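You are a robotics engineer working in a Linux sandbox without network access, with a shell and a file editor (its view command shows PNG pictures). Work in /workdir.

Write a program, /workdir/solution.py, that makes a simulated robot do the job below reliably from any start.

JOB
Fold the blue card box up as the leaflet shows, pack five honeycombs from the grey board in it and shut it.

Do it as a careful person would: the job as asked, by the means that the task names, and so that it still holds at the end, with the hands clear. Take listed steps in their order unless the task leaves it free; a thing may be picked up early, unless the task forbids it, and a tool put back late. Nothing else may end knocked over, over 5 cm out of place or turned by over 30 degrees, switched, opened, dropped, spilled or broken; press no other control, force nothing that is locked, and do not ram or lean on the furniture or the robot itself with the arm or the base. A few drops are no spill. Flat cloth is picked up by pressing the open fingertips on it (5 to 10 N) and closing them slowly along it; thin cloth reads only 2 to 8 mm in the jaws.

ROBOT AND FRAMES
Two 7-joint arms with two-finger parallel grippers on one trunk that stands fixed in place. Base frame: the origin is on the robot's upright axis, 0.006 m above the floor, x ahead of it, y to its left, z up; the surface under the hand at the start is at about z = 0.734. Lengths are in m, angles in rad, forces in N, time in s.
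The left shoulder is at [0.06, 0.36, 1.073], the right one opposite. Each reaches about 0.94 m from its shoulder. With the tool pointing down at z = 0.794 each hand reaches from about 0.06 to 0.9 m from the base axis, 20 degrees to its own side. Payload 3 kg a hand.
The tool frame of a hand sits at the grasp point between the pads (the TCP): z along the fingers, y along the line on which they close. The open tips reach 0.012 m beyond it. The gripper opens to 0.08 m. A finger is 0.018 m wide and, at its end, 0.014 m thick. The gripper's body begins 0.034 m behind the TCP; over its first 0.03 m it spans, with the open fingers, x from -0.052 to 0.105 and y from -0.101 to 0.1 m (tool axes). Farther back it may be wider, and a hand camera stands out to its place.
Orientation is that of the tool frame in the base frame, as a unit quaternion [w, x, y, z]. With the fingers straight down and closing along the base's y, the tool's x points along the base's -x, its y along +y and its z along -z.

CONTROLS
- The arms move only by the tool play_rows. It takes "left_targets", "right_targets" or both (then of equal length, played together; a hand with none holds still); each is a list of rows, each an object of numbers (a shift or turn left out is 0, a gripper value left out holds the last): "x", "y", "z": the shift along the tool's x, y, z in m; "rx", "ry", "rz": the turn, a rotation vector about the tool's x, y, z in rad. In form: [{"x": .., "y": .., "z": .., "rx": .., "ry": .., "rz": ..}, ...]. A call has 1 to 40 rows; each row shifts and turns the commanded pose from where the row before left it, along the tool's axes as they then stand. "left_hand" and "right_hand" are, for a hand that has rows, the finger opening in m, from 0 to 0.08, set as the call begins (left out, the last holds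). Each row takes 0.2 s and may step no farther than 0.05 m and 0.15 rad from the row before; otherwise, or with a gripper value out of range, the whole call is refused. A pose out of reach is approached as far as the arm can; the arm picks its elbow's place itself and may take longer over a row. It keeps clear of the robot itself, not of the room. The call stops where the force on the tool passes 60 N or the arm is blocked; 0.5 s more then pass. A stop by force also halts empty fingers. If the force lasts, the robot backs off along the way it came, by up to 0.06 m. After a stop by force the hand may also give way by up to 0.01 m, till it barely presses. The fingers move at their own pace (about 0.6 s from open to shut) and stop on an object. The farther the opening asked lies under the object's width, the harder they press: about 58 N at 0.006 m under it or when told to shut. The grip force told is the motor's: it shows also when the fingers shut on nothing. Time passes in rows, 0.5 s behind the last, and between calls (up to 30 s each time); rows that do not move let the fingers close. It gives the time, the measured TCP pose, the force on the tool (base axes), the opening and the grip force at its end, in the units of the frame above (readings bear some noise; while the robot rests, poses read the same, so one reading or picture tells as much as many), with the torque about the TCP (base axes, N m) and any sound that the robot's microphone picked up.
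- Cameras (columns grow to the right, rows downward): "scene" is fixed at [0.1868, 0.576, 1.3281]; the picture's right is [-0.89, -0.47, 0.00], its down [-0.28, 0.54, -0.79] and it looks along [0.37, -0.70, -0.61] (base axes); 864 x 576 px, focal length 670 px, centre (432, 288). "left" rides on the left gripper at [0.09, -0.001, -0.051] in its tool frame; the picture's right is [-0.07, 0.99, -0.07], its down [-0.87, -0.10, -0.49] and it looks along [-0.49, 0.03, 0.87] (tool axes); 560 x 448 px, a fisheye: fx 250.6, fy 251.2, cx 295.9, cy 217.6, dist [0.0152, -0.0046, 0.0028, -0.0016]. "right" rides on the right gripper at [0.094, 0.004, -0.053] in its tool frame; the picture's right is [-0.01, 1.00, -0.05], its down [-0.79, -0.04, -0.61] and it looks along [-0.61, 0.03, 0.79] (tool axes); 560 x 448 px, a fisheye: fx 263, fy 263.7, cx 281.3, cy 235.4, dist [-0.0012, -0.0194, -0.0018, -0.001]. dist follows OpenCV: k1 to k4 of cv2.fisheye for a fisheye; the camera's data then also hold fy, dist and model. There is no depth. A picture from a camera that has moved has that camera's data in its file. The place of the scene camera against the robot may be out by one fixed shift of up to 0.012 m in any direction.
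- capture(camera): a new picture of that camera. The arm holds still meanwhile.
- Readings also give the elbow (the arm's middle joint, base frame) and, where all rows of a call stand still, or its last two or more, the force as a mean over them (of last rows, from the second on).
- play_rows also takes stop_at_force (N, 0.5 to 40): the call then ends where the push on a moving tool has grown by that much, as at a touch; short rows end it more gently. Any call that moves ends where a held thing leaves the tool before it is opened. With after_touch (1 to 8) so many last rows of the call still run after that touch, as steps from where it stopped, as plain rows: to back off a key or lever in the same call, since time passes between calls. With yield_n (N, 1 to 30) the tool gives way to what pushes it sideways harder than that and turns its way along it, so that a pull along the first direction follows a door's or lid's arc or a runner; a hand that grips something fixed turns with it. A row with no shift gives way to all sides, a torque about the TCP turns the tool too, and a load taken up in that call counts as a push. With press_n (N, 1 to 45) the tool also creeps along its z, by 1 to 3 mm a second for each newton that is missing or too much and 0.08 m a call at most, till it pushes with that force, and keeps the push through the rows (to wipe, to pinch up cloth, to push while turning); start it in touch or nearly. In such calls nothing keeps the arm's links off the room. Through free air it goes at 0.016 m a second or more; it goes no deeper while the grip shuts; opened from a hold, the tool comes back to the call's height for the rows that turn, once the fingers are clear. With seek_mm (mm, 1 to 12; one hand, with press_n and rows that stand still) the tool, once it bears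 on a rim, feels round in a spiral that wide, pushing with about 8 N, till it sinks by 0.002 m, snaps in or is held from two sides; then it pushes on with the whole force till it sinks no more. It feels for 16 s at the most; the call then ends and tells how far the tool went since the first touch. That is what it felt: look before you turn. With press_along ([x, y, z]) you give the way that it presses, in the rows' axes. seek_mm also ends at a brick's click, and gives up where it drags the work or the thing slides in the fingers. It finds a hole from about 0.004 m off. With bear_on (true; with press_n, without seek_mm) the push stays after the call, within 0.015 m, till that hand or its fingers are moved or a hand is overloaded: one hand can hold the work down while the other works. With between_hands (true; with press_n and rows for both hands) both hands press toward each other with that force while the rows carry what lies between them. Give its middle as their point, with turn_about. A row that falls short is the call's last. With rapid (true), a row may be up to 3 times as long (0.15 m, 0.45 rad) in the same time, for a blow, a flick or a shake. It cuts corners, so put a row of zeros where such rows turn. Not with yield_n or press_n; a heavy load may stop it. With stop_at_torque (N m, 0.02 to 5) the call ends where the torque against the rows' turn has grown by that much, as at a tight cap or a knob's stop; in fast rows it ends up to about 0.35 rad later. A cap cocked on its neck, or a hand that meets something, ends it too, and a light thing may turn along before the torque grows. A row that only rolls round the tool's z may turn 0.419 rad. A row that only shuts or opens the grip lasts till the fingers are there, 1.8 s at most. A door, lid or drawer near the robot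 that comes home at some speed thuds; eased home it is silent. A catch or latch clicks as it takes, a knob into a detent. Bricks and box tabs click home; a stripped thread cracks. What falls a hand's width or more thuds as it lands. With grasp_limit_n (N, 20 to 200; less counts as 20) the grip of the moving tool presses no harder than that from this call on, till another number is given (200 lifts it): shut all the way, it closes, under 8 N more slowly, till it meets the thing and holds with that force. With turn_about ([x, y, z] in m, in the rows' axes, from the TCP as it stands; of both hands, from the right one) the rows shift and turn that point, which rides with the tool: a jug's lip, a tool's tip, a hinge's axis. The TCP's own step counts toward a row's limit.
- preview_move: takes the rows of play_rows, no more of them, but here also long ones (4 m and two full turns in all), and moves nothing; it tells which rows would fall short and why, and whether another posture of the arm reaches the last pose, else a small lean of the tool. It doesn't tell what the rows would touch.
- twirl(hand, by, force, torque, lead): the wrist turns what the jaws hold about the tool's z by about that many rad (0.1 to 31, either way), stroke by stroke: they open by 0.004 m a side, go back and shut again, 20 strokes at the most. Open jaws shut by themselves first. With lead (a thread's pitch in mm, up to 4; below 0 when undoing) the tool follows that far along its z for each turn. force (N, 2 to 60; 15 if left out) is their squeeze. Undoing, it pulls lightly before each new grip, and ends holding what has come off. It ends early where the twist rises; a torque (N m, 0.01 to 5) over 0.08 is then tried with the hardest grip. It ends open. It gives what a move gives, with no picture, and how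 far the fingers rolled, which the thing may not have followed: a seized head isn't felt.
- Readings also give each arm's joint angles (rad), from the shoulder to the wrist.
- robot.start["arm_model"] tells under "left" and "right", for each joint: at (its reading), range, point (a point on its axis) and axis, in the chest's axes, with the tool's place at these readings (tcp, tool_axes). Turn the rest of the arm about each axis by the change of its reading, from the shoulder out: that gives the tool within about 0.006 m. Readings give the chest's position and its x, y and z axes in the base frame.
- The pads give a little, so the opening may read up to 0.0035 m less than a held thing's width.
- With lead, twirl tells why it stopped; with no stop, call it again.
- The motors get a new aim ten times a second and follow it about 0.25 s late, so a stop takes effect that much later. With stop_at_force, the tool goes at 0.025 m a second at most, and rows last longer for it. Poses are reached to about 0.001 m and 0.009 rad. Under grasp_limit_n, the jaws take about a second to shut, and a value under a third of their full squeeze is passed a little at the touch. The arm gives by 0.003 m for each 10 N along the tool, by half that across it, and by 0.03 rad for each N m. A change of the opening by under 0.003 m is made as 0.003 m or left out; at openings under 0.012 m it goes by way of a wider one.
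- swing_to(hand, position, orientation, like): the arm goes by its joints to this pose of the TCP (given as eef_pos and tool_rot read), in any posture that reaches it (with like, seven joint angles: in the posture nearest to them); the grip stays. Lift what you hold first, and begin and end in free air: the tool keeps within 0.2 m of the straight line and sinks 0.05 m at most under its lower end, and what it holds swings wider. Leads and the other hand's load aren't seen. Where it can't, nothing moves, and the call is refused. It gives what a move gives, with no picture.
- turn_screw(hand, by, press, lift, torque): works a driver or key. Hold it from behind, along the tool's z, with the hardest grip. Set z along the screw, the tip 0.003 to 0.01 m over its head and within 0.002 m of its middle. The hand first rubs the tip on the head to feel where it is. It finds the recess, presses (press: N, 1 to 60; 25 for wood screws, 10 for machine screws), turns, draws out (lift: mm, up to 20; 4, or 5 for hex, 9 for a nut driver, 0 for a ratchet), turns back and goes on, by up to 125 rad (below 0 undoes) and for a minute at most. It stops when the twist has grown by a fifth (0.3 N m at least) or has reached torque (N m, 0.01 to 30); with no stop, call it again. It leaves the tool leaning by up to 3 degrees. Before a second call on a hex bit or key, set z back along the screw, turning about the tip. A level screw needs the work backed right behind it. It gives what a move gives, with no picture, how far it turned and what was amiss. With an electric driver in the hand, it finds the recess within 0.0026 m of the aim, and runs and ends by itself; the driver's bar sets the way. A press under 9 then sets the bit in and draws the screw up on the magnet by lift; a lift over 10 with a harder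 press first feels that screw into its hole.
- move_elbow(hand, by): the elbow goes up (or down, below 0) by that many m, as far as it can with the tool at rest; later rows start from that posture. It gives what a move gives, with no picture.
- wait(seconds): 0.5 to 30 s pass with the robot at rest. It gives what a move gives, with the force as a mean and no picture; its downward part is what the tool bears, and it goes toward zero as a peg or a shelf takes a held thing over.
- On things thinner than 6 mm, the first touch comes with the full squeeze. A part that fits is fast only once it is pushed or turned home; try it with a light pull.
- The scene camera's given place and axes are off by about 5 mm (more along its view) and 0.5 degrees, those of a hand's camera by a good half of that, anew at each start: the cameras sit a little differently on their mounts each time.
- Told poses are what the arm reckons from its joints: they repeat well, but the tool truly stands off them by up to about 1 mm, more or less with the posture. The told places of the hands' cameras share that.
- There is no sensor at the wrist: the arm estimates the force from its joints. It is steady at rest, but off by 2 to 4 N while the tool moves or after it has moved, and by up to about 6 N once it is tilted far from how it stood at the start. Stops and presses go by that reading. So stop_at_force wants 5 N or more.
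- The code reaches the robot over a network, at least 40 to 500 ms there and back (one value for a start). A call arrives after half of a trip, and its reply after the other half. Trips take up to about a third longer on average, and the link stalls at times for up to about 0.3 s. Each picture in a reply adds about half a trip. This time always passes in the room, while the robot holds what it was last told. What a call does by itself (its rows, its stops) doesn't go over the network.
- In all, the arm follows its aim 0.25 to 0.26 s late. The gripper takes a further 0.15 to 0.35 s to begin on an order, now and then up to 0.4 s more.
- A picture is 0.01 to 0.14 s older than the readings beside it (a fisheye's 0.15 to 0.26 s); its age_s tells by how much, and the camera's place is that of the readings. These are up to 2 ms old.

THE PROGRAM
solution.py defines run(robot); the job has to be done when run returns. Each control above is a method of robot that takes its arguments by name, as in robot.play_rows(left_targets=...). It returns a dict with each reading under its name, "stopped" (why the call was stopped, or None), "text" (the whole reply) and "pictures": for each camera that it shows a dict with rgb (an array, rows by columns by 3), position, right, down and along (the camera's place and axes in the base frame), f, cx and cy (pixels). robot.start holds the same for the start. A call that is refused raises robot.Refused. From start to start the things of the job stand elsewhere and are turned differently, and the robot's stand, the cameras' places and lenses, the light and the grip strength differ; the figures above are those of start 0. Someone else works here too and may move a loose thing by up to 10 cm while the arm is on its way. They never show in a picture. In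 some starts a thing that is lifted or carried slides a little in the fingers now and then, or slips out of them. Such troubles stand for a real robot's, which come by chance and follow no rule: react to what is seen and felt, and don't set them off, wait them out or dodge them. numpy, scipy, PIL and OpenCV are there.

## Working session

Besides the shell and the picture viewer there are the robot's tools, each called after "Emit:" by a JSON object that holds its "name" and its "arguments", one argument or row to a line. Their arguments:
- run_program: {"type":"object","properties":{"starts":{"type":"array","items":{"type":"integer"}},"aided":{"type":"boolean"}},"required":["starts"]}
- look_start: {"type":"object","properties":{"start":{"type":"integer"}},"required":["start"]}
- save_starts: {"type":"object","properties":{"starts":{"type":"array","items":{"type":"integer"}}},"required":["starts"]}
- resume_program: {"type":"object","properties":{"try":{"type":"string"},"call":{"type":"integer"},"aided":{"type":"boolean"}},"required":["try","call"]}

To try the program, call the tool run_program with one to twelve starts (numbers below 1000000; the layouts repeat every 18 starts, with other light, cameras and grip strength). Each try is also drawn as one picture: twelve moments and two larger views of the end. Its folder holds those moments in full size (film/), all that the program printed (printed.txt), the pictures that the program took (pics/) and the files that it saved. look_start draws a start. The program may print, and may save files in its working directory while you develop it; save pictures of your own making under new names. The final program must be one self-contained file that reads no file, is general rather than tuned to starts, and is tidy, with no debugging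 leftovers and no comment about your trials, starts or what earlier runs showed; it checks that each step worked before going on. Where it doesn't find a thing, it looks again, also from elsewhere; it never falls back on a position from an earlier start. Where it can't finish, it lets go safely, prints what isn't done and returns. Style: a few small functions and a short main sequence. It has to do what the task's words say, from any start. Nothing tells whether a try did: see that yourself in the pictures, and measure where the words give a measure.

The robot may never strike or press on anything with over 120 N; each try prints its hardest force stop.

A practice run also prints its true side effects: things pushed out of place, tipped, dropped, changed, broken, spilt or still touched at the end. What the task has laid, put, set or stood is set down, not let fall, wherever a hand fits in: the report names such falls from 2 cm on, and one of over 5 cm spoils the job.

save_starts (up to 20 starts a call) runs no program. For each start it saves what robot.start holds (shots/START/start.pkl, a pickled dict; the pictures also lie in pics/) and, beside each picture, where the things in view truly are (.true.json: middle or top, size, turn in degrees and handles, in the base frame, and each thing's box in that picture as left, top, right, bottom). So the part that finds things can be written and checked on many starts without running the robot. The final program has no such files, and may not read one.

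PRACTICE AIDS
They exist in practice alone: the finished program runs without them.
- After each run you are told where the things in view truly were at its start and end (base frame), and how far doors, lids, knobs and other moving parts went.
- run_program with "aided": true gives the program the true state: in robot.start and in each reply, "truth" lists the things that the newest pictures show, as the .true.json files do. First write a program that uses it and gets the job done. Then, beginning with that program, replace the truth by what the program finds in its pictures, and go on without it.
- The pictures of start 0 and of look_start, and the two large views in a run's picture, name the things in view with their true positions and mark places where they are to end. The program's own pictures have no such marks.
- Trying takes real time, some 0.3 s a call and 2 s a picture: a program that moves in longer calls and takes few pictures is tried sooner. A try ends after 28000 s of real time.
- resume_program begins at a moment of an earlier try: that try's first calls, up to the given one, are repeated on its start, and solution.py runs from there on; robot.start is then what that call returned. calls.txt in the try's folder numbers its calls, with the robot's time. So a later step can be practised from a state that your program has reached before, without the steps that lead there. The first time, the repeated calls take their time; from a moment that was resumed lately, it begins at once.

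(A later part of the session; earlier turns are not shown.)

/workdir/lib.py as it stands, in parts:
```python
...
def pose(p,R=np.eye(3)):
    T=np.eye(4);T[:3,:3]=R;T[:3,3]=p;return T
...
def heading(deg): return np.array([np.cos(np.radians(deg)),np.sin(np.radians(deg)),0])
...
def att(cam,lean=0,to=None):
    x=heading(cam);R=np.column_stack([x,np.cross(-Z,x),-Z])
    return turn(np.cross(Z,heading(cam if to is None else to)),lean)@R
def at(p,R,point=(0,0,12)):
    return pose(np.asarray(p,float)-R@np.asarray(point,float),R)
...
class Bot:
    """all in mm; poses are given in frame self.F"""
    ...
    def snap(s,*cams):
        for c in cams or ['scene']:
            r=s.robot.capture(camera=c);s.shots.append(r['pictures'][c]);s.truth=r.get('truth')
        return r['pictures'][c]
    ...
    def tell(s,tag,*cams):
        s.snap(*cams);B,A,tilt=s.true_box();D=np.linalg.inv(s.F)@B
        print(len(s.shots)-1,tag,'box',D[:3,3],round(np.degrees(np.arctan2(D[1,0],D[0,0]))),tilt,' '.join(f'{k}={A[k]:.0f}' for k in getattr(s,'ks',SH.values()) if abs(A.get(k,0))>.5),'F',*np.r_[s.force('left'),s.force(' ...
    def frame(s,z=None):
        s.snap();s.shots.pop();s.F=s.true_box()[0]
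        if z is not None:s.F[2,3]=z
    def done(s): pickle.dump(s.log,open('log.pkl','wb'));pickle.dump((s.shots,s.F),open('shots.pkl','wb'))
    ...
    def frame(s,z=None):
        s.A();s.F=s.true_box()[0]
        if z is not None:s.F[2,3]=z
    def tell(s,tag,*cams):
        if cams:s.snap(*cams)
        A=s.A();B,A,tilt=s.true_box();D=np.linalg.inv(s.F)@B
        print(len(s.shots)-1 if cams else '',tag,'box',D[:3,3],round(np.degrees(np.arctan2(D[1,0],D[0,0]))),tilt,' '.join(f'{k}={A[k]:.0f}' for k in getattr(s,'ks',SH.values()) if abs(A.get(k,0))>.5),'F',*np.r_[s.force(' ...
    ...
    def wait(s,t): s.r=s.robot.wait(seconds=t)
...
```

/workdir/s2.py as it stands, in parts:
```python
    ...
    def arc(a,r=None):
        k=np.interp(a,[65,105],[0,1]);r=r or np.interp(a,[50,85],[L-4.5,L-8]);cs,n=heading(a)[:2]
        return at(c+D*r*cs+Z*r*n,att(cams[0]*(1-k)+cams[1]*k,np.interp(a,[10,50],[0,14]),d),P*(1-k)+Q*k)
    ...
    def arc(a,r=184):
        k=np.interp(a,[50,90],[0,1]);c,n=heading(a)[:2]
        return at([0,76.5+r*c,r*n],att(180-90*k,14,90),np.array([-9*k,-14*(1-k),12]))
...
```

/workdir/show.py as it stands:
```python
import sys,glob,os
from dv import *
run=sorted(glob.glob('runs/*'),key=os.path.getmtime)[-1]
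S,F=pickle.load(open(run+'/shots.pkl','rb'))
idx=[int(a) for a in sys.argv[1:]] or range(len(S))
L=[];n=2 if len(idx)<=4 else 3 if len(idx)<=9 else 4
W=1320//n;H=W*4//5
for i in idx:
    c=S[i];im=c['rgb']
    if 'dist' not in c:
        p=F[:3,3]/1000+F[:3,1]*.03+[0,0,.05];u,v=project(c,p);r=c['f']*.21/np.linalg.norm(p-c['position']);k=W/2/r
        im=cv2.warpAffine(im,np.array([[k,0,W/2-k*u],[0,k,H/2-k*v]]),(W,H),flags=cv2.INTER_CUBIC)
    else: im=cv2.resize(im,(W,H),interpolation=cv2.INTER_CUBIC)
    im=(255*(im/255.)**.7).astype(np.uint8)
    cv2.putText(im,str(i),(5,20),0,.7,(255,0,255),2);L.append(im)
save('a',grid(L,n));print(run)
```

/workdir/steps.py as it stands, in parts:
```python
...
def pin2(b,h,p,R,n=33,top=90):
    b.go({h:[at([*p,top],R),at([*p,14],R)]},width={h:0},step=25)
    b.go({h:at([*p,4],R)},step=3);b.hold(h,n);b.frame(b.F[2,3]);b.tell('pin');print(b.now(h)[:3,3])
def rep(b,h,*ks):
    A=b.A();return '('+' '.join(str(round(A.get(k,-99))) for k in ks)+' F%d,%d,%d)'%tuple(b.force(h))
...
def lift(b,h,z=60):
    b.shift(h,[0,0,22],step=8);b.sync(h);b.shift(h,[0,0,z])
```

View /workdir/runs/040_start11/film.png

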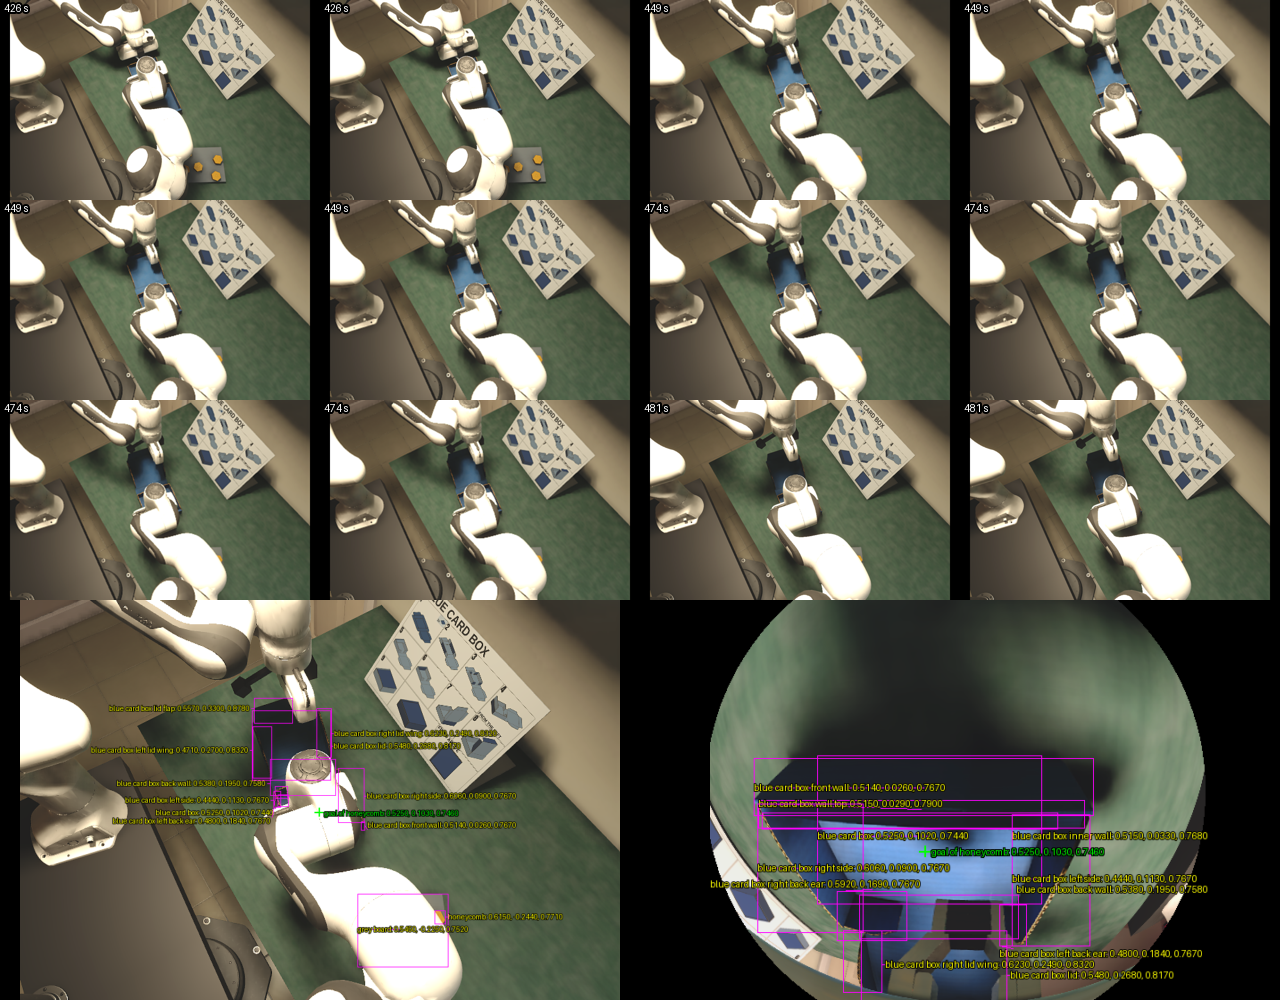

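```bash
cd /workdir && cat >> s2.py <<'EOF'
def shut(b):
    b.ks='BW','LID','FLAP','LW','RW'
    A=lambda v,z,l:at([0,v,z],att(180,l,90),(0,-14,12))
    B=lambda v,z:at([0,v,z],att(270,15),(-9,0,12))
    def go(t,p,step=8,*cams):
        assert b.go(p,step=step,width={h:0 for h in p});b.tell(t,*cams)
    go('ready',{'left':[A(300,250,10),A(300,170,30),A(300,25,30)],'right':[B(-90,100),B(-90,25)]},25)
    go('stop',{'right':B(-79,25)})
    go(170,{'left':A(170,35,30)})
    for v in 120,100,79:go(v,{'left':A(v,42,30)})
    b.snap('right')
    for l in 21,12:go(l,{'left':A(79,40,l)})
    b.snap('left')
    go('B off',{'right':[B(-125,30),B(-120,125)]},15)
    go('flat',{'left':A(79,39,0)},8,'right')
    def F(g,a=24): return B(76.5-143*heading(a)[0]-28*heading(g)[0]-1.5*heading(g)[1],46.5+143*heading(a)[1]-28*heading(g)[1]+1.5*heading(g)[0])
    go('over',{'right':F(-35)})
    for g in 30,50,70,90:go(g,{'right':[F(g-10),F(g)]},5)
    b.snap('right')
    go('in',{'left':A(79,21,0),'right':B(-66,56)},3)
    go('in2',{'left':A(79,14,0),'right':B(-85,60)},3,'right')
    go('down',{'left':A(79,3,0),'right':B(-100,90)},3,'right')
    b.wait(8)
    go('off',{'left':[A(95,25,0),A(130,120,0)]},15)
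    b.wait(20);b.tell('20s','right','scene')
EOF
cat > solution.py <<'EOF'
import sys;sys.path.insert(0,'/workdir')
from s2 import *
def run(robot):
  b=Bot(robot);b.frame(743.2)
  try:
    shut(b)
  finally:b.done()
EOF
```

```text
(no output)
```

Emit:
{"name": "resume_program", "arguments": {
  "try": "040_start11",
  "call": 217,
  "aided": true
}}

```text
start 11: the program ran to its end; ended at 556 s after 29 calls; force stops 0; side effects: cake box flap is still touched; picture: runs/041_start11/film.png
truly, at the start (base frame, m): blue card box middle [0.438, 0.039, 0.744], turned -85.0 degrees; honeycomb middle [0.52, -0.158, 0.771], turned -161.0 degrees; blue card box inside top [0.44, 0.039, 0.746], turned -85.0 degrees; honeycomb middle [0.473, -0.211, 0.771], turned -80.0 degrees; honeycomb middle [0.615, -0.244, 0.771], turned -127.0 degrees; honeycomb middle [0.526, -0.228, 0.771], turned -164.0 degrees; honeycomb middle [0.57, -0.295, 0.771], turned 159.0 degrees; blue card box left back ear middle [0.528, 0.15, 0.744], turned to 0.0 degrees (shut 90.0, open 0.0); blue card box back wall middle [0.537, 0.047, 0.744], turned to -0.0 degrees (shut 90.0, open 0.0); blue card box left lid wing middle [0.626, 0.148, 0.744], turned to 0.0 degrees (shut 90.0, open 0.0); blue card box lid middle [0.631, 0.054, 0.744], turned to 0.0 degrees (shut 90.0, open 0.0); blue card box left side middle [0.43, 0.142, 0.744], turned to 0.0 degrees (shut 90.0, open 0.0); blue card box right back ear middle [0.545, -0.057, 0.744], turned to 0.0 degrees (shut 90.0, open 0.0); blue card box right lid wing middle [0.641, -0.039, 0.744], turned to 0.0 degrees (shut 90.0, open 0.0); blue card box lid flap middle [0.72, 0.061, 0.744], turned to 0.0 degrees (shut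 90.0, open 0.0); blue card box right side middle [0.447, -0.065, 0.744], turned to 0.0 degrees (shut 90.0, open 0.0)
truly, at the end (base frame, m): blue card box middle [0.524, 0.091, 0.744], turned -7.0 degrees; honeycomb middle [0.52, -0.158, 0.771], turned -161.0 degrees; honeycomb middle [0.473, -0.211, 0.771], turned -80.0 degrees; honeycomb middle [0.615, -0.244, 0.771], turned -127.0 degrees; honeycomb middle [0.526, -0.228, 0.771], turned -164.0 degrees; blue card box lid flap middle [0.514, 0.015, 0.826], turned to 3.8 degrees (shut 90.0, open 0.0); blue card box wall top middle [0.515, 0.018, 0.79], turned to 84.9 degrees (shut 90.0, open 0.0); blue card box front wall middle [0.514, 0.015, 0.767], turned to 89.4 degrees (shut 90.0, open 0.0); blue card box inner wall middle [0.515, 0.022, 0.768], turned to 94.2 degrees (shut 90.0, open 0.0); blue card box left front ear middle [0.462, 0.025, 0.767], turned to 89.6 degrees (shut 90.0, open 0.0); blue card box lid middle [0.525, 0.101, 0.806], turned to 80.4 degrees (shut 90.0, open 0.0); blue card box back wall middle [0.534, 0.169, 0.767], turned to 85.8 degrees (shut 90.0, open 0.0); blue card box left lid wing middle [0.448, 0.104, 0.79], turned to 88.3 degrees (shut 90.0, open 0.0); blue card box right lid wing middle [0.601, 0.085, 0.79], turned to 88.3 degrees (shut 90.0, open 0.0); blue card box right back ear middle [0.59, 0.157, 0.767], turned to 89.2 degrees (shut 90.0, open 0.0); blue card box left back ear middle [0.478, 0.171, 0.767], turned to 89.2 degrees (shut 90.0, open 0.0)
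truly, parts that move: blue card box left back ear turns from 90 (shut) to 0 (open) degrees: 0 at the start, 0 to 90.1 on the way, 89.2 at the end; blue card box back wall turns from 90 (shut) to 0 (open) degrees: -0 at the start, -0.1 to 90.6 on the way, 85.8 at the end; blue card box left lid wing turns from 90 (shut) to 0 (open) degrees: 0 at the start, 0 to 90.8 on the way, 88.3 at the end; blue card box lid turns from 90 (shut) to 0 (open) degrees: 0 at the start, -0.1 to 90.1 on the way, 80.4 at the end; blue card box left side turns from 90 (shut) to 0 (open) degrees: 0 at the start, 0 to 89.6 on the way, 89.5 at the end; blue card box right back ear turns from 90 (shut) to 0 (open) degrees: 0 at the start, 0 to 90.1 on the way, 89.2 at the end; blue card box right lid wing turns from 90 (shut) to 0 (open) degrees: 0 at the start, 0 to 90.3 on the way, 88.3 at the end; blue card box lid flap turns from 90 (shut) to 0 (open) degrees: 0 at the start, -41.2 to 124.7 on the way, 3.8 at the end
 ready box [ 0.   0.  -0.7] 0 0 FLAP=32 LW=91 RW=90 F 0 1 1 0 1 1
 stop box [ 0.   0.  -0.7] 0 0 FLAP=32 RW=90 F 0 1 1 0 -1 0
 170 box [ 0.1 -1.  -0.7] 0 0 BW=68 LID=3 RW=90 F 0 3 0 -2 -2 -2
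 120 box [ 0.1 -1.   0.3] 0 0 BW=88 LID=6 LW=91 F 1 1 2 0 -1 0
 100 box [ 0.1 -1.   2.3] 0 2 BW=91 LID=13 LW=91 F 0 3 0 0 -2 -1
 79 box [0.  0.  6.3] 0 5 BW=91 LID=26 RW=90 F 0 3 2 -1 -3 0
 21 box [1.  0.1 5.3] 0 4 BW=91 LID=38 LW=91 F 0 3 2 -1 0 -1
 12 box [1.  0.1 5.3] 0 5 BW=91 LID=49 FLAP=32 F -1 2 0 1 1 1
 B off box [  0.4 -17.1  -0.7] 0 0 BW=90 LID=39 FLAP=32 LW=91 RW=90 F 0 1 0 -1 0 -1
2 flat box [ -0.  -21.2  -0.7] 0 0 BW=91 LID=53 FLAP=32 LW=91 RW=90 F 0 3 1 -1 0 -1
 over box [  0.1 -22.2  -0.7] 0 0 BW=91 LID=46 FLAP=64 F -1 12 11 -3 -11 -2
 30 box [  0.1 -22.2  -0.7] 0 0 BW=90 LID=52 FLAP=87 F 0 3 2 3 -3 1
 50 box [  0.1 -22.2  -0.7] 0 0 BW=90 LID=54 FLAP=100 F 0 2 1 2 -4 3
 70 box [ -0.  -21.2  -0.7] 0 0 BW=89 LID=56 FLAP=109 F 1 3 1 2 -4 2
 90 box [ -0.  -21.2  -0.7] 0 0 BW=89 LID=56 FLAP=125 F 1 2 1 2 -3 2
 in box [ -0.2 -20.2  -0.7] 0 0 BW=84 LID=71 FLAP=114 RW=90 F -1 -1 10 0 -4 -2
4 in2 box [ -0.2 -20.2   2.3] 0 2 BW=85 LID=74 FLAP=82 RW=90 F -2 1 16 -1 -3 -5
5 down box [  0.4 -17.1   5.3] 0 4 BW=87 LID=90 FLAP=-41 LW=88 RW=88 F 0 -1 5 0 1 -2
 off box [  0.5 -11.   -0.7] 1 0 BW=86 LID=80 FLAP=4 LW=88 RW=88 F 1 -1 1 -1 -1 1
7 20s box [  0.5 -11.   -0.7] 1 0 BW=86 LID=80 FLAP=4 LW=88 RW=88 F 1 -1 2 -1 0 1
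```

```bash
cd /workdir && python show.py 0 1 2 3 4 5 6 7
```

```text
runs/041_start11
```

View /workdir/v/a.png

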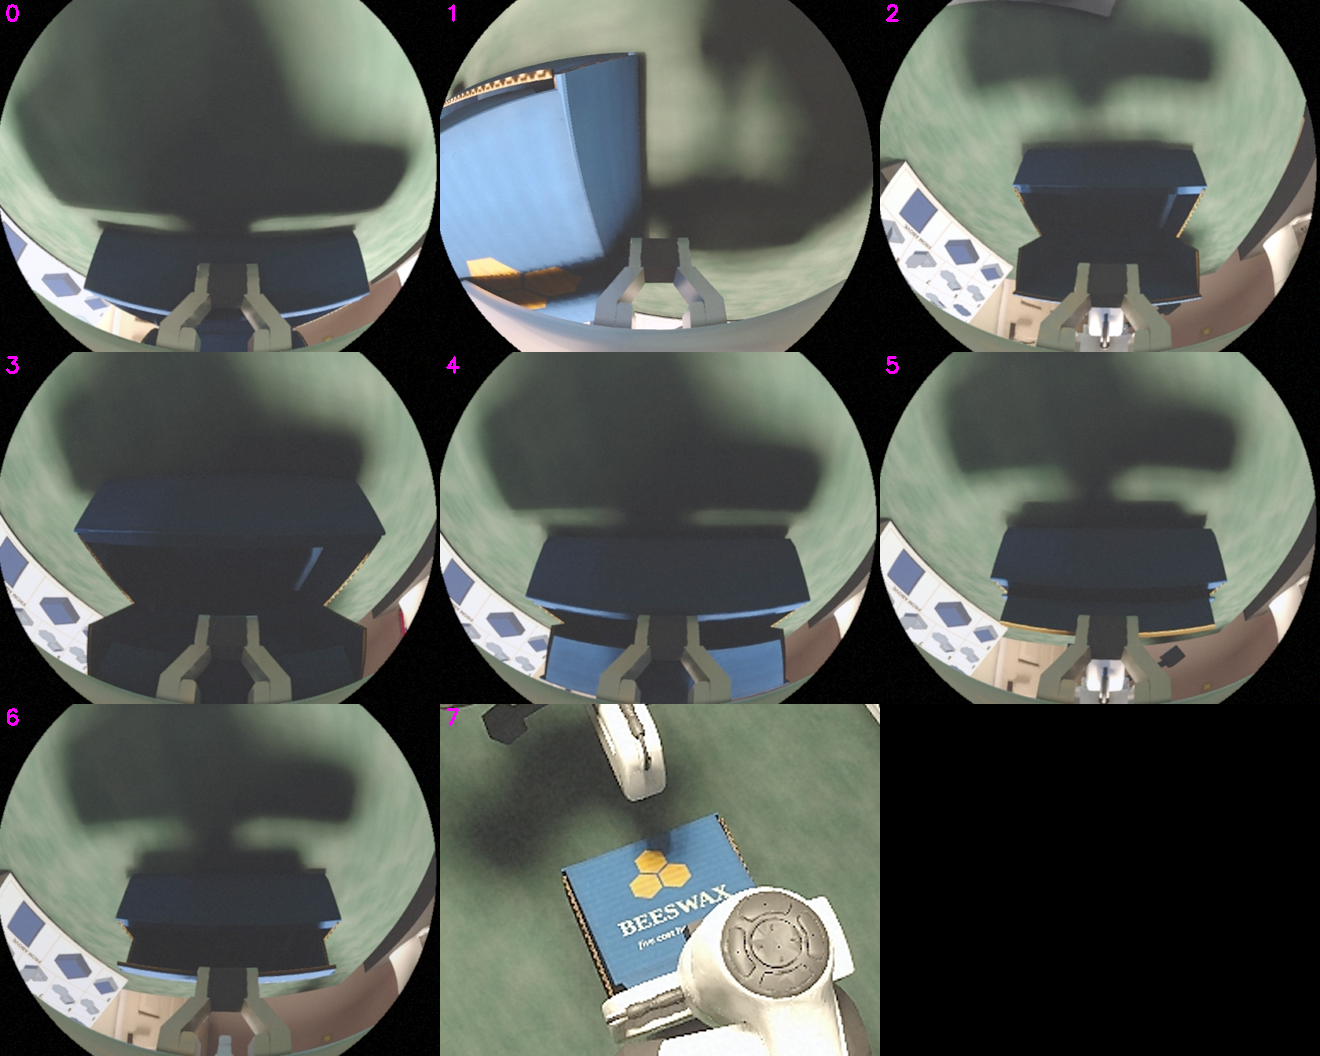

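```bash
cd /workdir && cat >> s2.py <<'EOF'
def shut(b):
    b.ks='BW','LID','FLAP','LW','RW'
    A=lambda v,z,l:at([0,v,z],att(180,l,90),(0,-14,12))
    B=lambda v,z:at([0,v,z],att(270,15),(-9,0,12))
    def go(t,p,step=8,*cams):
        assert b.go(p,step=step,width={h:0 for h in p});b.tell(t,*cams)
    go('ready',{'left':[A(300,250,10),A(300,170,30),A(300,25,30)],'right':[B(-90,100),B(-90,36),B(-79,36)]},25)
    go(79,{'left':[A(250,30,30),A(170,80,30),A(110,85,30),A(80,70,30)]},12)
    go(40,{'left':A(79,40,30)})
    go(12,{'left':[A(79,40,21),A(79,39,12)]})
    go('B off',{'right':[B(-125,36),B(-120,125)]},15)
    go('flat',{'left':A(79,38,0)},8,'right')
    def F(g,a=24): return B(76.5-143*heading(a)[0]-28*heading(g)[0]-1.5*heading(g)[1],46.5+143*heading(a)[1]-28*heading(g)[1]+1.5*heading(g)[0])
    go('over',{'right':F(-35)})
    for g in 40,90:go(g,{'right':[F(g-30),F(g-15),F(g)]},5)
    go('in',{'left':A(79,29,0),'right':B(-61,64)},3)
    go('in',{'left':A(79,21,0),'right':B(-65,55)},3)
    go('in2',{'left':A(79,14,0),'right':B(-67,55)},3,'right')
    go('away',{'right':[B(-120,60),B(-140,100)]},10)
    go('down',{'left':A(79,6,0)},3)
    go('down',{'left':A(79,2,0)},3,'right')
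    b.wait(8)
    go('off',{'left':[A(79,20,0)]},5)
    go('off',{'left':[A(95,25,0),A(130,120,0)]},15)
    b.wait(20);b.tell('20s','right','scene')
EOF
```

```text
(no output)
```

Emit:
{"name": "resume_program", "arguments": {
  "try": "040_start11",
  "call": 217,
  "aided": true
}}

```text
start 11: the program crashed; ended at 518 s after 17 calls; force stops 1, the hardest at 64 N; side effects: cake box lid is still touched; picture: runs/042_start11/film.png
truly, at the start (base frame, m): blue card box middle [0.438, 0.039, 0.744], turned -85.0 degrees; honeycomb middle [0.52, -0.158, 0.771], turned -161.0 degrees; blue card box inside top [0.44, 0.039, 0.746], turned -85.0 degrees; honeycomb middle [0.473, -0.211, 0.771], turned -80.0 degrees; honeycomb middle [0.615, -0.244, 0.771], turned -127.0 degrees; honeycomb middle [0.526, -0.228, 0.771], turned -164.0 degrees; honeycomb middle [0.57, -0.295, 0.771], turned 159.0 degrees; blue card box left back ear middle [0.528, 0.15, 0.744], turned to 0.0 degrees (shut 90.0, open 0.0); blue card box back wall middle [0.537, 0.047, 0.744], turned to -0.0 degrees (shut 90.0, open 0.0); blue card box left lid wing middle [0.626, 0.148, 0.744], turned to 0.0 degrees (shut 90.0, open 0.0); blue card box lid middle [0.631, 0.054, 0.744], turned to 0.0 degrees (shut 90.0, open 0.0); blue card box left side middle [0.43, 0.142, 0.744], turned to 0.0 degrees (shut 90.0, open 0.0); blue card box right back ear middle [0.545, -0.057, 0.744], turned to 0.0 degrees (shut 90.0, open 0.0); blue card box right lid wing middle [0.641, -0.039, 0.744], turned to 0.0 degrees (shut 90.0, open 0.0); blue card box lid flap middle [0.72, 0.061, 0.744], turned to 0.0 degrees (shut 90.0, open 0.0); blue card box right side middle [0.447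, -0.065, 0.744], turned to 0.0 degrees (shut 90.0, open 0.0)
truly, at the end (base frame, m): blue card box middle [0.524, 0.094, 0.744], turned -7.0 degrees; honeycomb middle [0.52, -0.158, 0.771], turned -161.0 degrees; blue card box inside top [0.524, 0.095, 0.746], turned -7.0 degrees; honeycomb middle [0.473, -0.211, 0.771], turned -80.0 degrees; honeycomb middle [0.615, -0.244, 0.771], turned -127.0 degrees; honeycomb middle [0.526, -0.228, 0.771], turned -164.0 degrees; honeycomb middle [0.57, -0.295, 0.771], turned 159.0 degrees; blue card box back wall middle [0.534, 0.171, 0.767], turned to 86.2 degrees (shut 90.0, open 0.0); blue card box right back ear middle [0.59, 0.159, 0.767], turned to 89.2 degrees (shut 90.0, open 0.0); blue card box left back ear middle [0.478, 0.174, 0.767], turned to 89.3 degrees (shut 90.0, open 0.0); blue card box lid flap middle [0.515, 0.023, 0.84], turned to 32.3 degrees (shut 90.0, open 0.0); blue card box wall top middle [0.515, 0.021, 0.79], turned to 84.9 degrees (shut 90.0, open 0.0); blue card box lid middle [0.526, 0.107, 0.816], turned to 71.8 degrees (shut 90.0, open 0.0); blue card box front wall middle [0.514, 0.017, 0.767], turned to 89.4 degrees (shut 90.0, open 0.0); blue card box right lid wing middle [0.601, 0.088, 0.801], turned to 89.7 degrees (shut 90.0, open 0.0); blue card box left lid wing middle [0.449, 0.108, 0.801], turned to 90.2 degrees (shut 90.0, open 0.0)
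truly, parts that move: blue card box left back ear turns from 90 (shut) to 0 (open) degrees: 0 at the start, 0 to 90.5 on the way, 89.3 at the end; blue card box back wall turns from 90 (shut) to 0 (open) degrees: -0 at the start, -0 to 90.6 on the way, 86.2 at the end; blue card box left lid wing turns from 90 (shut) to 0 (open) degrees: 0 at the start, 0 to 90.8 on the way, 90.2 at the end; blue card box lid turns from 90 (shut) to 0 (open) degrees: 0 at the start, -0.1 to 86.3 on the way, 71.8 at the end; blue card box left side turns from 90 (shut) to 0 (open) degrees: 0 at the start, 0 to 89.5 on the way, 89.5 at the end; blue card box right back ear turns from 90 (shut) to 0 (open) degrees: 0 at the start, 0 to 90.5 on the way, 89.2 at the end; blue card box right lid wing turns from 90 (shut) to 0 (open) degrees: 0 at the start, 0 to 90.3 on the way, 89.7 at the end; blue card box lid flap turns from 90 (shut) to 0 (open) degrees: 0 at the start, 0 to 68.2 on the way, 32.3 at the end
 ready box [ 0.   0.  -0.7] 0 0 BW=38 FLAP=32 LW=91 RW=90 F 0 1 1 1 1 1
 79 box [0.  0.  0.3] 0 1 BW=91 LID=21 FLAP=32 LW=91 RW=90 F 0 3 2 0 -1 0
 40 box [ 0.1 -1.  -0.7] 0 0 BW=91 LID=29 FLAP=32 LW=91 RW=90 F -1 4 2 -1 -1 -1
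 12 box [-0.9 -1.1 -0.7] 0 0 BW=91 LID=49 FLAP=32 LW=91 RW=90 F -1 2 1 -1 -2 1
 B off box [-0.6 -3.1 -0.7] 0 0 BW=90 LID=48 FLAP=32 LW=91 RW=90 F -1 0 1 0 -1 0
0 flat box [-0.3 -5.1 -0.7] 0 0 BW=90 LID=61 FLAP=32 LW=91 RW=90 F 1 0 1 0 1 0
 over box [-0.3 -5.1 -0.7] 0 0 BW=90 LID=61 FLAP=32 LW=91 RW=90 F 1 0 1 1 -2 1
 40 box [-1.1  0.9 -0.7] 0 0 BW=90 LID=69 FLAP=50 LW=91 RW=90 F 1 2 0 0 -3 1
 90 box [-0.3  2.  -0.7] 0 0 BW=86 LID=81 FLAP=68 LW=91 RW=90 F 1 10 1 -1 -14 4
 in box [-0.3  2.  -0.7] 1 0 BW=87 LID=85 FLAP=53 LW=90 RW=90 F 1 12 9 1 -9 3
 in box [-0.3  2.  -0.7] 1 0 BW=90 LID=86 FLAP=35 LW=90 RW=90 F -2 10 17 1 -9 1
1 in2 box [-0.3  2.  -0.7] 0 0 BW=91 LID=86 FLAP=35 LW=90 RW=90 F -6 10 36 0 -3 1
 away box [-0.3  2.  -0.7] 0 0 BW=91 LID=69 FLAP=32 LW=90 RW=90 F -4 9 35 0 0 -2
 down box [ 0.9  1.1 -0.7] 0 0 BW=91 LID=69 FLAP=32 LW=90 RW=90 F -10 11 57 -1 0 -2
  STOP 517.7 stopped in row 2 (left hand): the force on the tool passed its limit at 64 N (the readings are from after the 
Traceback (most recent call last):
  File "solution.py", line 6, in run
    shut(b)
    ~~~~^^^
  File "/workdir/s2.py", line 107, in shut
    go('down',{'left':A(79,2,0)},3,'right')
    ~~^^^^^^^^^^^^^^^^^^^^^^^^^^^^^^^^^^^^^
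  File "/workdir/s2.py", line 92, in go
    assert b.go(p,step=step,width={h:0 for h in p});b.tell(t,*cams)
           ~~~~^^^^^^^^^^^^^^^^^^^^^^^^^^^^^^^^^^^^
AssertionError
```

```bash
cd /workdir && cat >> s2.py <<'EOF'
A_=lambda v,z,l:at([0,v,z],att(180,l,90),(0,-14,12))
B_=lambda v,z:at([0,v,z],att(270,15),(-9,0,12))
def rise(b):
    h='left';arc=lambda a,r=189.5:at([0,76.5+r*heading(a)[0],1.5+r*heading(a)[1]],att(180,a*.55,270),(0,0,19))
    assert b.go({h:[pose([0,8,60])@arc(0),pose([0,8,0])@arc(0),arc(0,188)]},width={h:50},step=20)
    b.go({h:[arc(0,188)]*4},width={h:0});print(b.r['left_width'],rep(b,h,'BW','LID','FLAP'))
    for a in 15,30,45:b.go({h:[arc(a-10),arc(a-5),arc(a)]},step=8);print(a,rep(b,h,'BW','LID','FLAP'),end='')
    b.wait(3);b.go({h:[arc(a) for a in(35,25)]},step=15);b.go({h:[arc(25)]*2},width={h:60});b.go({h:[pose([0,-12,45])@arc(25),at([0,260,160],att(180))]},step=15);b.tell('up')
def shut(b):
    b.ks='BW','LID','FLAP','LW','RW';A,B=A_,B_
    def go(t,p,step=8,*cams):
        assert b.go(p,step=step,width={h:0 for h in p});b.tell(t,*cams)
    go('ready',{'left':[A(300,150,10),A(300,25,30)],'right':[B(-90,100),B(-90,36),B(-79,36)]},25)
    go('under',{'left':[A(245,25,30),A(225,60,30)]},12)
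    go(79,{'left':[A(170,80,30),A(110,85,30),A(80,70,30)]},12)
    go(12,{'left':[A(79,40,30),A(79,39,21),A(79,37,12)]})
    go('B off',{'right':[B(-125,36),B(-120,100)]},15)
    go('flat',{'left':A(79,31,0)},8,'right')
    def F(g,a=24): return B(76.5-143*heading(a)[0]-28*heading(g)[0]-1.5*heading(g)[1],46.5+143*heading(a)[1]-28*heading(g)[1]+1.5*heading(g)[0])
    go('over',{'right':pose([0,-10,0])@F(35)})
    for g in 60,90:go(g,{'right':[F(g-15),F(g)]},5)
    go('in',{'left':A(79,31,-6),'right':B(-61.5,63)},3)
    go('in',{'left':A(79,31,-12),'right':B(-66,55)},3,'right')
    go('away',{'right':[B(-90,60),B(-90,95),B(-45,95)]},10)
    go('down',{'right':B(-45,60)},3)
    go('down',{'right':B(-45,48)},3,'left')
    b.wait(8)
    go('off',{'right':[B(-45,70),B(-100,130)]},5)
    go('off',{'left':[A(95,35,0),A(130,120,0)]},15)
    b.wait(20);b.tell('20s','right','left')
EOF
cat > solution.py <<'EOF'
import sys;sys.path.insert(0,'/workdir')
from s2 import *
def run(robot):
  b=Bot(robot);b.frame(743.2)
  try:
    lift(b,'right');pin2(b,'right',(0,-42),att(270,4),30)
    rise(b)
    lift(b,'right');b.tell('raised');print(b.r['t']);b.frame(743.2)
    shut(b)
  finally:b.done()
EOF
```

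```text
(no output)
```

Emit:
{"name": "resume_program", "arguments": {
  "try": "040_start11",
  "call": 196,
  "aided": true
}}

```text
start 11: the program crashed; ended at 476 s after 19 calls; force stops 1, the hardest at 69 N; side effects: cake box front is still touched; cake box flap is still touched; picture: runs/043_start11/film.png
truly, at the start (base frame, m): blue card box middle [0.438, 0.039, 0.744], turned -85.0 degrees; honeycomb middle [0.52, -0.158, 0.771], turned -161.0 degrees; blue card box inside top [0.44, 0.039, 0.746], turned -85.0 degrees; honeycomb middle [0.473, -0.211, 0.771], turned -80.0 degrees; honeycomb middle [0.615, -0.244, 0.771], turned -127.0 degrees; honeycomb middle [0.526, -0.228, 0.771], turned -164.0 degrees; honeycomb middle [0.57, -0.295, 0.771], turned 159.0 degrees; blue card box left back ear middle [0.528, 0.15, 0.744], turned to 0.0 degrees (shut 90.0, open 0.0); blue card box back wall middle [0.537, 0.047, 0.744], turned to -0.0 degrees (shut 90.0, open 0.0); blue card box left lid wing middle [0.626, 0.148, 0.744], turned to 0.0 degrees (shut 90.0, open 0.0); blue card box lid middle [0.631, 0.054, 0.744], turned to 0.0 degrees (shut 90.0, open 0.0); blue card box left side middle [0.43, 0.142, 0.744], turned to 0.0 degrees (shut 90.0, open 0.0); blue card box right back ear middle [0.545, -0.057, 0.744], turned to 0.0 degrees (shut 90.0, open 0.0); blue card box right lid wing middle [0.641, -0.039, 0.744], turned to 0.0 degrees (shut 90.0, open 0.0); blue card box lid flap middle [0.72, 0.061, 0.744], turned to 0.0 degrees (shut 90.0, open 0.0); blue card box right side middle [0.447, -0.065, 0.744], turned to 0.0 degrees (shut 90.0, open 0.0)
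truly, at the end (base frame, m): blue card box middle [0.527, 0.094, 0.761], turned -9.0 degrees; honeycomb middle [0.52, -0.158, 0.771], turned -161.0 degrees; blue card box inside top [0.527, 0.096, 0.762], turned -9.0 degrees; honeycomb middle [0.615, -0.244, 0.771], turned -127.0 degrees; blue card box front wall middle [0.516, 0.025, 0.8], turned to 89.4 degrees (shut 90.0, open 0.0); blue card box lid middle [0.544, 0.202, 0.823], turned to 87.3 degrees (shut 90.0, open 0.0); blue card box inner wall middle [0.517, 0.032, 0.799], turned to 94.2 degrees (shut 90.0, open 0.0); blue card box wall top middle [0.517, 0.033, 0.821], turned to 84.8 degrees (shut 90.0, open 0.0); blue card box lid flap middle [0.539, 0.176, 0.899], turned to 65.3 degrees (shut 90.0, open 0.0); blue card box right lid wing middle [0.617, 0.173, 0.824], turned to 90.7 degrees (shut 90.0, open 0.0); blue card box left lid wing middle [0.465, 0.197, 0.824], turned to 91.0 degrees (shut 90.0, open 0.0); blue card box back wall middle [0.542, 0.19, 0.748], turned to 22.9 degrees (shut 90.0, open 0.0); blue card box right back ear middle [0.594, 0.16, 0.768], turned to 92.8 degrees (shut 90.0, open 0.0); blue card box left back ear middle [0.483, 0.177, 0.767], turned to 93.1 degrees (shut 90.0, open 0.0); blue card box right side middle [0.609, 0.086, 0.783], turned to 89.0 degrees (shut 90.0, open 0.0); blue card box left side middle [0.447, 0.111, 0.783], turned to 89.7 degrees (shut 90.0, open 0.0)
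truly, parts that move: blue card box left back ear turns from 90 (shut) to 0 (open) degrees: 0 at the start, 0 to 96.9 on the way, 93.1 at the end; blue card box back wall turns from 90 (shut) to 0 (open) degrees: -0 at the start, -0.1 to 23.4 on the way, 22.9 at the end; blue card box left lid wing turns from 90 (shut) to 0 (open) degrees: 0 at the start, 0 to 91.1 on the way, 91 at the end; blue card box lid turns from 90 (shut) to 0 (open) degrees: 0 at the start, -0.7 to 87.3 on the way, 87.3 at the end; blue card box left side turns from 90 (shut) to 0 (open) degrees: 0 at the start, 0 to 89.7 on the way, 89.7 at the end; blue card box right back ear turns from 90 (shut) to 0 (open) degrees: 0 at the start, 0 to 98.2 on the way, 92.8 at the end; blue card box right lid wing turns from 90 (shut) to 0 (open) degrees: 0 at the start, 0 to 90.9 on the way, 90.7 at the end; blue card box lid flap turns from 90 (shut) to 0 (open) degrees: 0 at the start, 0 to 89.6 on the way, 65.3 at the end
 pin box [ 0.   0.  -0.7] 0 0 LS=90 RS=90 FW=89 WT=85 IW=94 FLAP=65 LBE=85 RBE=80 F 0 1 0 1 1 31
[  1.5 -40.4  14.8]
0.0028 (-99 0 90 F1,0,0)
15 (-99 7 81 F1,-3,-3)30 (-99 11 73 F2,-6,-3)45 (-99 13 66 F0,-5,-4) up box [-0.1  1.  -0.7] 0 0 LS=90 RS=89 BW=13 FW=89 WT=85 IW=94 FLAP=65 LBE=85 RBE=81 F 0 1 0 1 2 30
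 raised box [-0.9 -1.1 -0.7] 0 0 LS=90 RS=89 BW=13 FW=89 WT=85 IW=94 LID=-1 FLAP=65 LBE=85 RBE=81 F 1 0 0 1 1 0
466.4
 ready box [ 0.   0.  -0.7] 0 0 LID=-1 FLAP=65 LW=91 RW=90 F 0 2 1 0 -1 1
 under box [ 1.1 -7.9 15.3] 0 12 BW=22 LID=18 FLAP=76 LW=91 RW=90 F -1 12 6 -1 -9 1
  STOP 475.7 stopped in row 14 (left hand): the force on the tool passed its limit at 69 N (the readings are from after the
Traceback (most recent call last):
  File "solution.py", line 9, in run
    shut(b)
    ~~~~^^^
  File "/workdir/s2.py", line 126, in shut
    go(79,{'left':[A(170,80,30),A(110,85,30),A(80,70,30)]},12)
    ~~^^^^^^^^^^^^^^^^^^^^^^^^^^^^^^^^^^^^^^^^^^^^^^^^^^^^^^^^
  File "/workdir/s2.py", line 123, in go
    assert b.go(p,step=step,width={h:0 for h in p});b.tell(t,*cams)
           ~~~~^^^^^^^^^^^^^^^^^^^^^^^^^^^^^^^^^^^^
AssertionError
```

```bash
cd /workdir && python - <<'EOF'
s=open('s2.py').read()
i=s.rindex('def rise')
t=s[i:]
t=t.replace("at([0,76.5+r*heading(a)[0],1.5+r*heading(a)[1]],att(180,a*.55,270)","at([50,76.5+r*heading(a)[0],1.5+r*heading(a)[1]],att(180,a*.27,270)")
t=t.replace("for a in 15,30,45:","for a in 15,30,45,60,75,86:").replace("b.wait(3);b.go({h:[arc(a) for a in(35,25)]}","b.wait(6);b.go({h:[arc(a) for a in(75,65,52)]}").replace("arc(25)","arc(52)").replace("at([0,260,160],att(180))","at([0,200,250],att(180))")
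t=t.replace("[A(300,150,10),A(300,25,30)]","[A(345,230,5),A(345,8,12)]").replace("[A(245,25,30),A(225,60,30)]","[A(305,8,12),A(250,30,25)]")
open('s2.py','w').write(s[:i]+t)
EOF
cat > solution.py <<'EOF'
import sys;sys.path.insert(0,'/workdir')
from s2 import *
def run(robot):
  b=Bot(robot);b.frame(743.2)
  try:
    arc=lambda a,z=0:at([0,264.5+29.5*heading(a)[0],z+29.5*heading(a)[1]],att(90,14),(-9,0,12))
    b.go({'left':[arc(30,60)]+[arc(a) for a in range(30,156,5)]},step=8,width={'left':0});b.wait(7);b.go({'left':[arc(a) for a in (140,120,100,80,60)]+[arc(50,60)]});b.tell('flap')
    lift(b,'right');pin2(b,'right',(-45,-42),att(270,4),30)
    rise(b)
    lift(b,'right');b.tell('raised');print(b.r['t']);b.frame(743.2)
    shut(b)
  finally:b.done()
EOF
```

```text
(no output)
```

Emit:
{"name": "resume_program", "arguments": {
  "try": "040_start11",
  "call": 196,
  "aided": true
}}

```text
start 11: the program ran to its end; ended at 577 s after 46 calls; force stops 0; side effects: none; picture: runs/044_start11/film.png
truly, at the start (base frame, m): blue card box middle [0.438, 0.039, 0.744], turned -85.0 degrees; honeycomb middle [0.52, -0.158, 0.771], turned -161.0 degrees; blue card box inside top [0.44, 0.039, 0.746], turned -85.0 degrees; honeycomb middle [0.473, -0.211, 0.771], turned -80.0 degrees; honeycomb middle [0.615, -0.244, 0.771], turned -127.0 degrees; honeycomb middle [0.526, -0.228, 0.771], turned -164.0 degrees; honeycomb middle [0.57, -0.295, 0.771], turned 159.0 degrees; blue card box left back ear middle [0.528, 0.15, 0.744], turned to 0.0 degrees (shut 90.0, open 0.0); blue card box back wall middle [0.537, 0.047, 0.744], turned to -0.0 degrees (shut 90.0, open 0.0); blue card box left lid wing middle [0.626, 0.148, 0.744], turned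 to 0.0 degrees (shut 90.0, open 0.0); blue card box lid middle [0.631, 0.054, 0.744], turned to 0.0 degrees (shut 90.0, open 0.0); blue card box left side middle [0.43, 0.142, 0.744], turned to 0.0 degrees (shut 90.0, open 0.0); blue card box right back ear middle [0.545, -0.057, 0.744], turned to 0.0 degrees (shut 90.0, open 0.0); blue card box right lid wing middle [0.641, -0.039, 0.744], turned to 0.0 degrees (shut 90.0, open 0.0); blue card box lid flap middle [0.72, 0.061, 0.744], turned to 0.0 degrees (shut 90.0, open 0.0); blue card box right side middle [0.447, -0.065, 0.744], turned to 0.0 degrees (shut 90.0, open 0.0)
truly, at the end (base frame, m): blue card box middle [0.524, 0.098, 0.744], turned -8.0 degrees; honeycomb middle [0.52, -0.158, 0.771], turned -161.0 degrees; blue card box inside top [0.524, 0.1, 0.746], turned -8.0 degrees; honeycomb middle [0.473, -0.211, 0.771], turned -80.0 degrees; honeycomb middle [0.615, -0.244, 0.771], turned -127.0 degrees; honeycomb middle [0.526, -0.228, 0.771], turned -164.0 degrees; honeycomb middle [0.57, -0.295, 0.771], turned 159.0 degrees; blue card box wall top middle [0.514, 0.025, 0.79], turned to 84.9 degrees (shut 90.0, open 0.0); blue card box front wall middle [0.513, 0.022, 0.767], turned to 89.4 degrees (shut 90.0, open 0.0); blue card box inner wall middle [0.514, 0.029, 0.768], turned to 94.2 degrees (shut 90.0, open 0.0); blue card box back wall middle [0.534, 0.175, 0.767], turned to 87.3 degrees (shut 90.0, open 0.0); blue card box left front ear middle [0.461, 0.032, 0.767], turned to 89.6 degrees (shut 90.0, open 0.0); blue card box left back ear middle [0.478, 0.178, 0.767], turned to 89.4 degrees (shut 90.0, open 0.0); blue card box lid middle [0.524, 0.105, 0.787], turned to 94.3 degrees (shut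 90.0, open 0.0); blue card box left lid wing middle [0.448, 0.113, 0.77], turned to 90.3 degrees (shut 90.0, open 0.0); blue card box right side middle [0.604, 0.087, 0.767], turned to 89.6 degrees (shut 90.0, open 0.0)
truly, parts that move: blue card box left back ear turns from 90 (shut) to 0 (open) degrees: 0 at the start, 0 to 90.1 on the way, 89.4 at the end; blue card box back wall turns from 90 (shut) to 0 (open) degrees: -0 at the start, -0.1 to 90.6 on the way, 87.3 at the end; blue card box left lid wing turns from 90 (shut) to 0 (open) degrees: 0 at the start, 0 to 90.8 on the way, 90.3 at the end; blue card box lid turns from 90 (shut) to 0 (open) degrees: 0 at the start, -0.1 to 94.7 on the way, 94.3 at the end; blue card box left side turns from 90 (shut) to 0 (open) degrees: 0 at the start, 0 to 89.6 on the way, 89.5 at the end; blue card box right back ear turns from 90 (shut) to 0 (open) degrees: 0 at the start, 0 to 90.1 on the way, 89.4 at the end; blue card box right lid wing turns from 90 (shut) to 0 (open) degrees: 0 at the start, 0 to 90.3 on the way, 89.8 at the end; blue card box lid flap turns from 90 (shut) to 0 (open) degrees: 0 at the start, 0 to 158.5 on the way, 85.3 at the end
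 flap box [ 0.   0.  -0.7] 0 0 LS=90 RS=90 IW=94 FLAP=94 LW=91 RW=90 LBE=85 RBE=80 F 0 1 -1 3 3 41
 pin box [ 0.   0.  -0.7] 0 0 LS=90 RS=90 FW=89 WT=85 IW=94 FLAP=94 RW=90 LBE=85 F 1 1 0 1 1 29
[-43.5 -39.5  14.9]
0.0028 (-99 0 90 F1,0,0)
15 (10 6 77 F-3,-3,-1)30 (22 10 65 F-1,-4,-5)45 (35 12 54 F0,-3,-5)60 (53 9 44 F0,-2,-5)75 (68 8 33 F-1,0,-5)86 (80 7 26 F0,-1,-5) up box [ 0.9  1.1 -0.7] 0 0 LS=90 RS=89 BW=38 FW=89 WT=85 IW=94 FLAP=52 LBE=85 RBE=84 F 2 0 0 3 3 30
 raised box [-1.7 -2.3 -0.7] 0 0 LS=90 RS=89 BW=37 FW=89 WT=85 IW=94 FLAP=52 LBE=85 RBE=84 F 0 1 -1 1 0 -3
501.2
 ready box [ 0.   0.  -0.7] 0 0 BW=37 FLAP=52 F -1 0 0 -2 0 0
 under box [ 0.1 -1.  -0.7] 0 0 LID=1 FLAP=52 LW=91 RW=90 F 0 3 0 -1 1 0
 79 box [0.9 1.1 3.3] 0 3 BW=91 LID=19 LW=91 RW=90 F 2 3 2 1 -1 0
 12 box [ 1.1 -0.9 -0.7] 0 0 BW=91 LID=49 FLAP=42 RW=90 F 1 1 2 0 -1 -1
 B off box [ 0.6 -4.  -0.7] 0 0 BW=90 LID=48 FLAP=51 LW=91 RW=90 F 1 1 0 1 0 1
0 flat box [-0.3 -5.1 -0.7] 0 0 BW=90 LID=66 FLAP=51 LW=91 RW=90 F 1 0 2 0 -1 1
 over box [-0.3 -5.1 -0.7] 0 0 BW=90 LID=65 FLAP=54 RW=90 F 1 0 2 0 -1 0
 60 box [-0.3 -5.1 -0.7] 0 0 BW=90 LID=67 FLAP=93 RW=90 F 1 1 2 0 -3 3
 90 box [-0.3 -5.1 -0.7] 0 0 BW=88 LID=68 FLAP=122 RW=90 F 0 2 3 0 -3 -1
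 in box [-0.3 -5.1 -0.7] 0 0 BW=90 LID=73 FLAP=118 RW=90 F -2 1 2 0 -1 0
1 in box [-0.4 -4.1 -0.7] 0 0 BW=88 LID=81 FLAP=108 RW=90 F 0 0 1 1 -2 0
 away box [-0.4 -4.1 -0.7] 0 0 BW=87 LID=82 FLAP=92 LW=91 RW=90 F 0 -1 1 0 0 -1
 down box [-0.4 -4.1 -0.7] 0 0 BW=87 LID=91 FLAP=88 LW=90 RW=90 F 2 4 -17 -5 -6 22
2 down box [-0.4 -4.1 -0.7] 0 0 BW=87 LID=94 FLAP=85 RW=90 F 2 6 -23 -2 -11 32
 off box [-0.3 -5.1 -0.7] 0 0 BW=87 LID=94 FLAP=85 LW=90 RW=90 F 1 -1 -2 0 0 -1
 off box [-0.3 -5.1 -0.7] 0 0 BW=87 LID=94 FLAP=85 LW=90 RW=90 F 1 -1 0 -1 -1 -2
4 20s box [-0.3 -5.1 -0.7] 0 0 BW=87 LID=94 FLAP=85 LW=90 RW=90 F 1 -1 0 -1 -1 -1
```

```bash
cd /workdir; python show.py 1 2 3 4; tail -32 runs/044_start11/calls.txt | cut -c1-60 | paste - - - -
```

```text
runs/044_start11
211 478.2 s play_rows	212 480.9 s play_rows	213 483.9 s play_rows	214 490.8 s wait
215 493.4 s play_rows	216 495.7 s play_rows	217 498.5 s play_rows	218 500.0 s play_rows
219 501.2 s play_rows	220 506.3 s play_rows	221 508.9 s play_rows	222 513.2 s play_rows
223 515.6 s play_rows	224 518.3 s play_rows	225 519.5 s play_rows	226 519.9 s capture
227 521.9 s play_rows	228 523.7 s play_rows	229 525.4 s play_rows	230 527.2 s play_rows
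231 528.9 s play_rows	232 529.2 s capture	233 532.6 s play_rows	234 535.8 s play_rows
235 537.5 s play_rows	236 537.8 s capture	237 546.8 s wait	238 552.0 s play_rows
239 554.7 s play_rows	240 575.5 s wait	241 575.8 s capture	242 576.3 s capture
```

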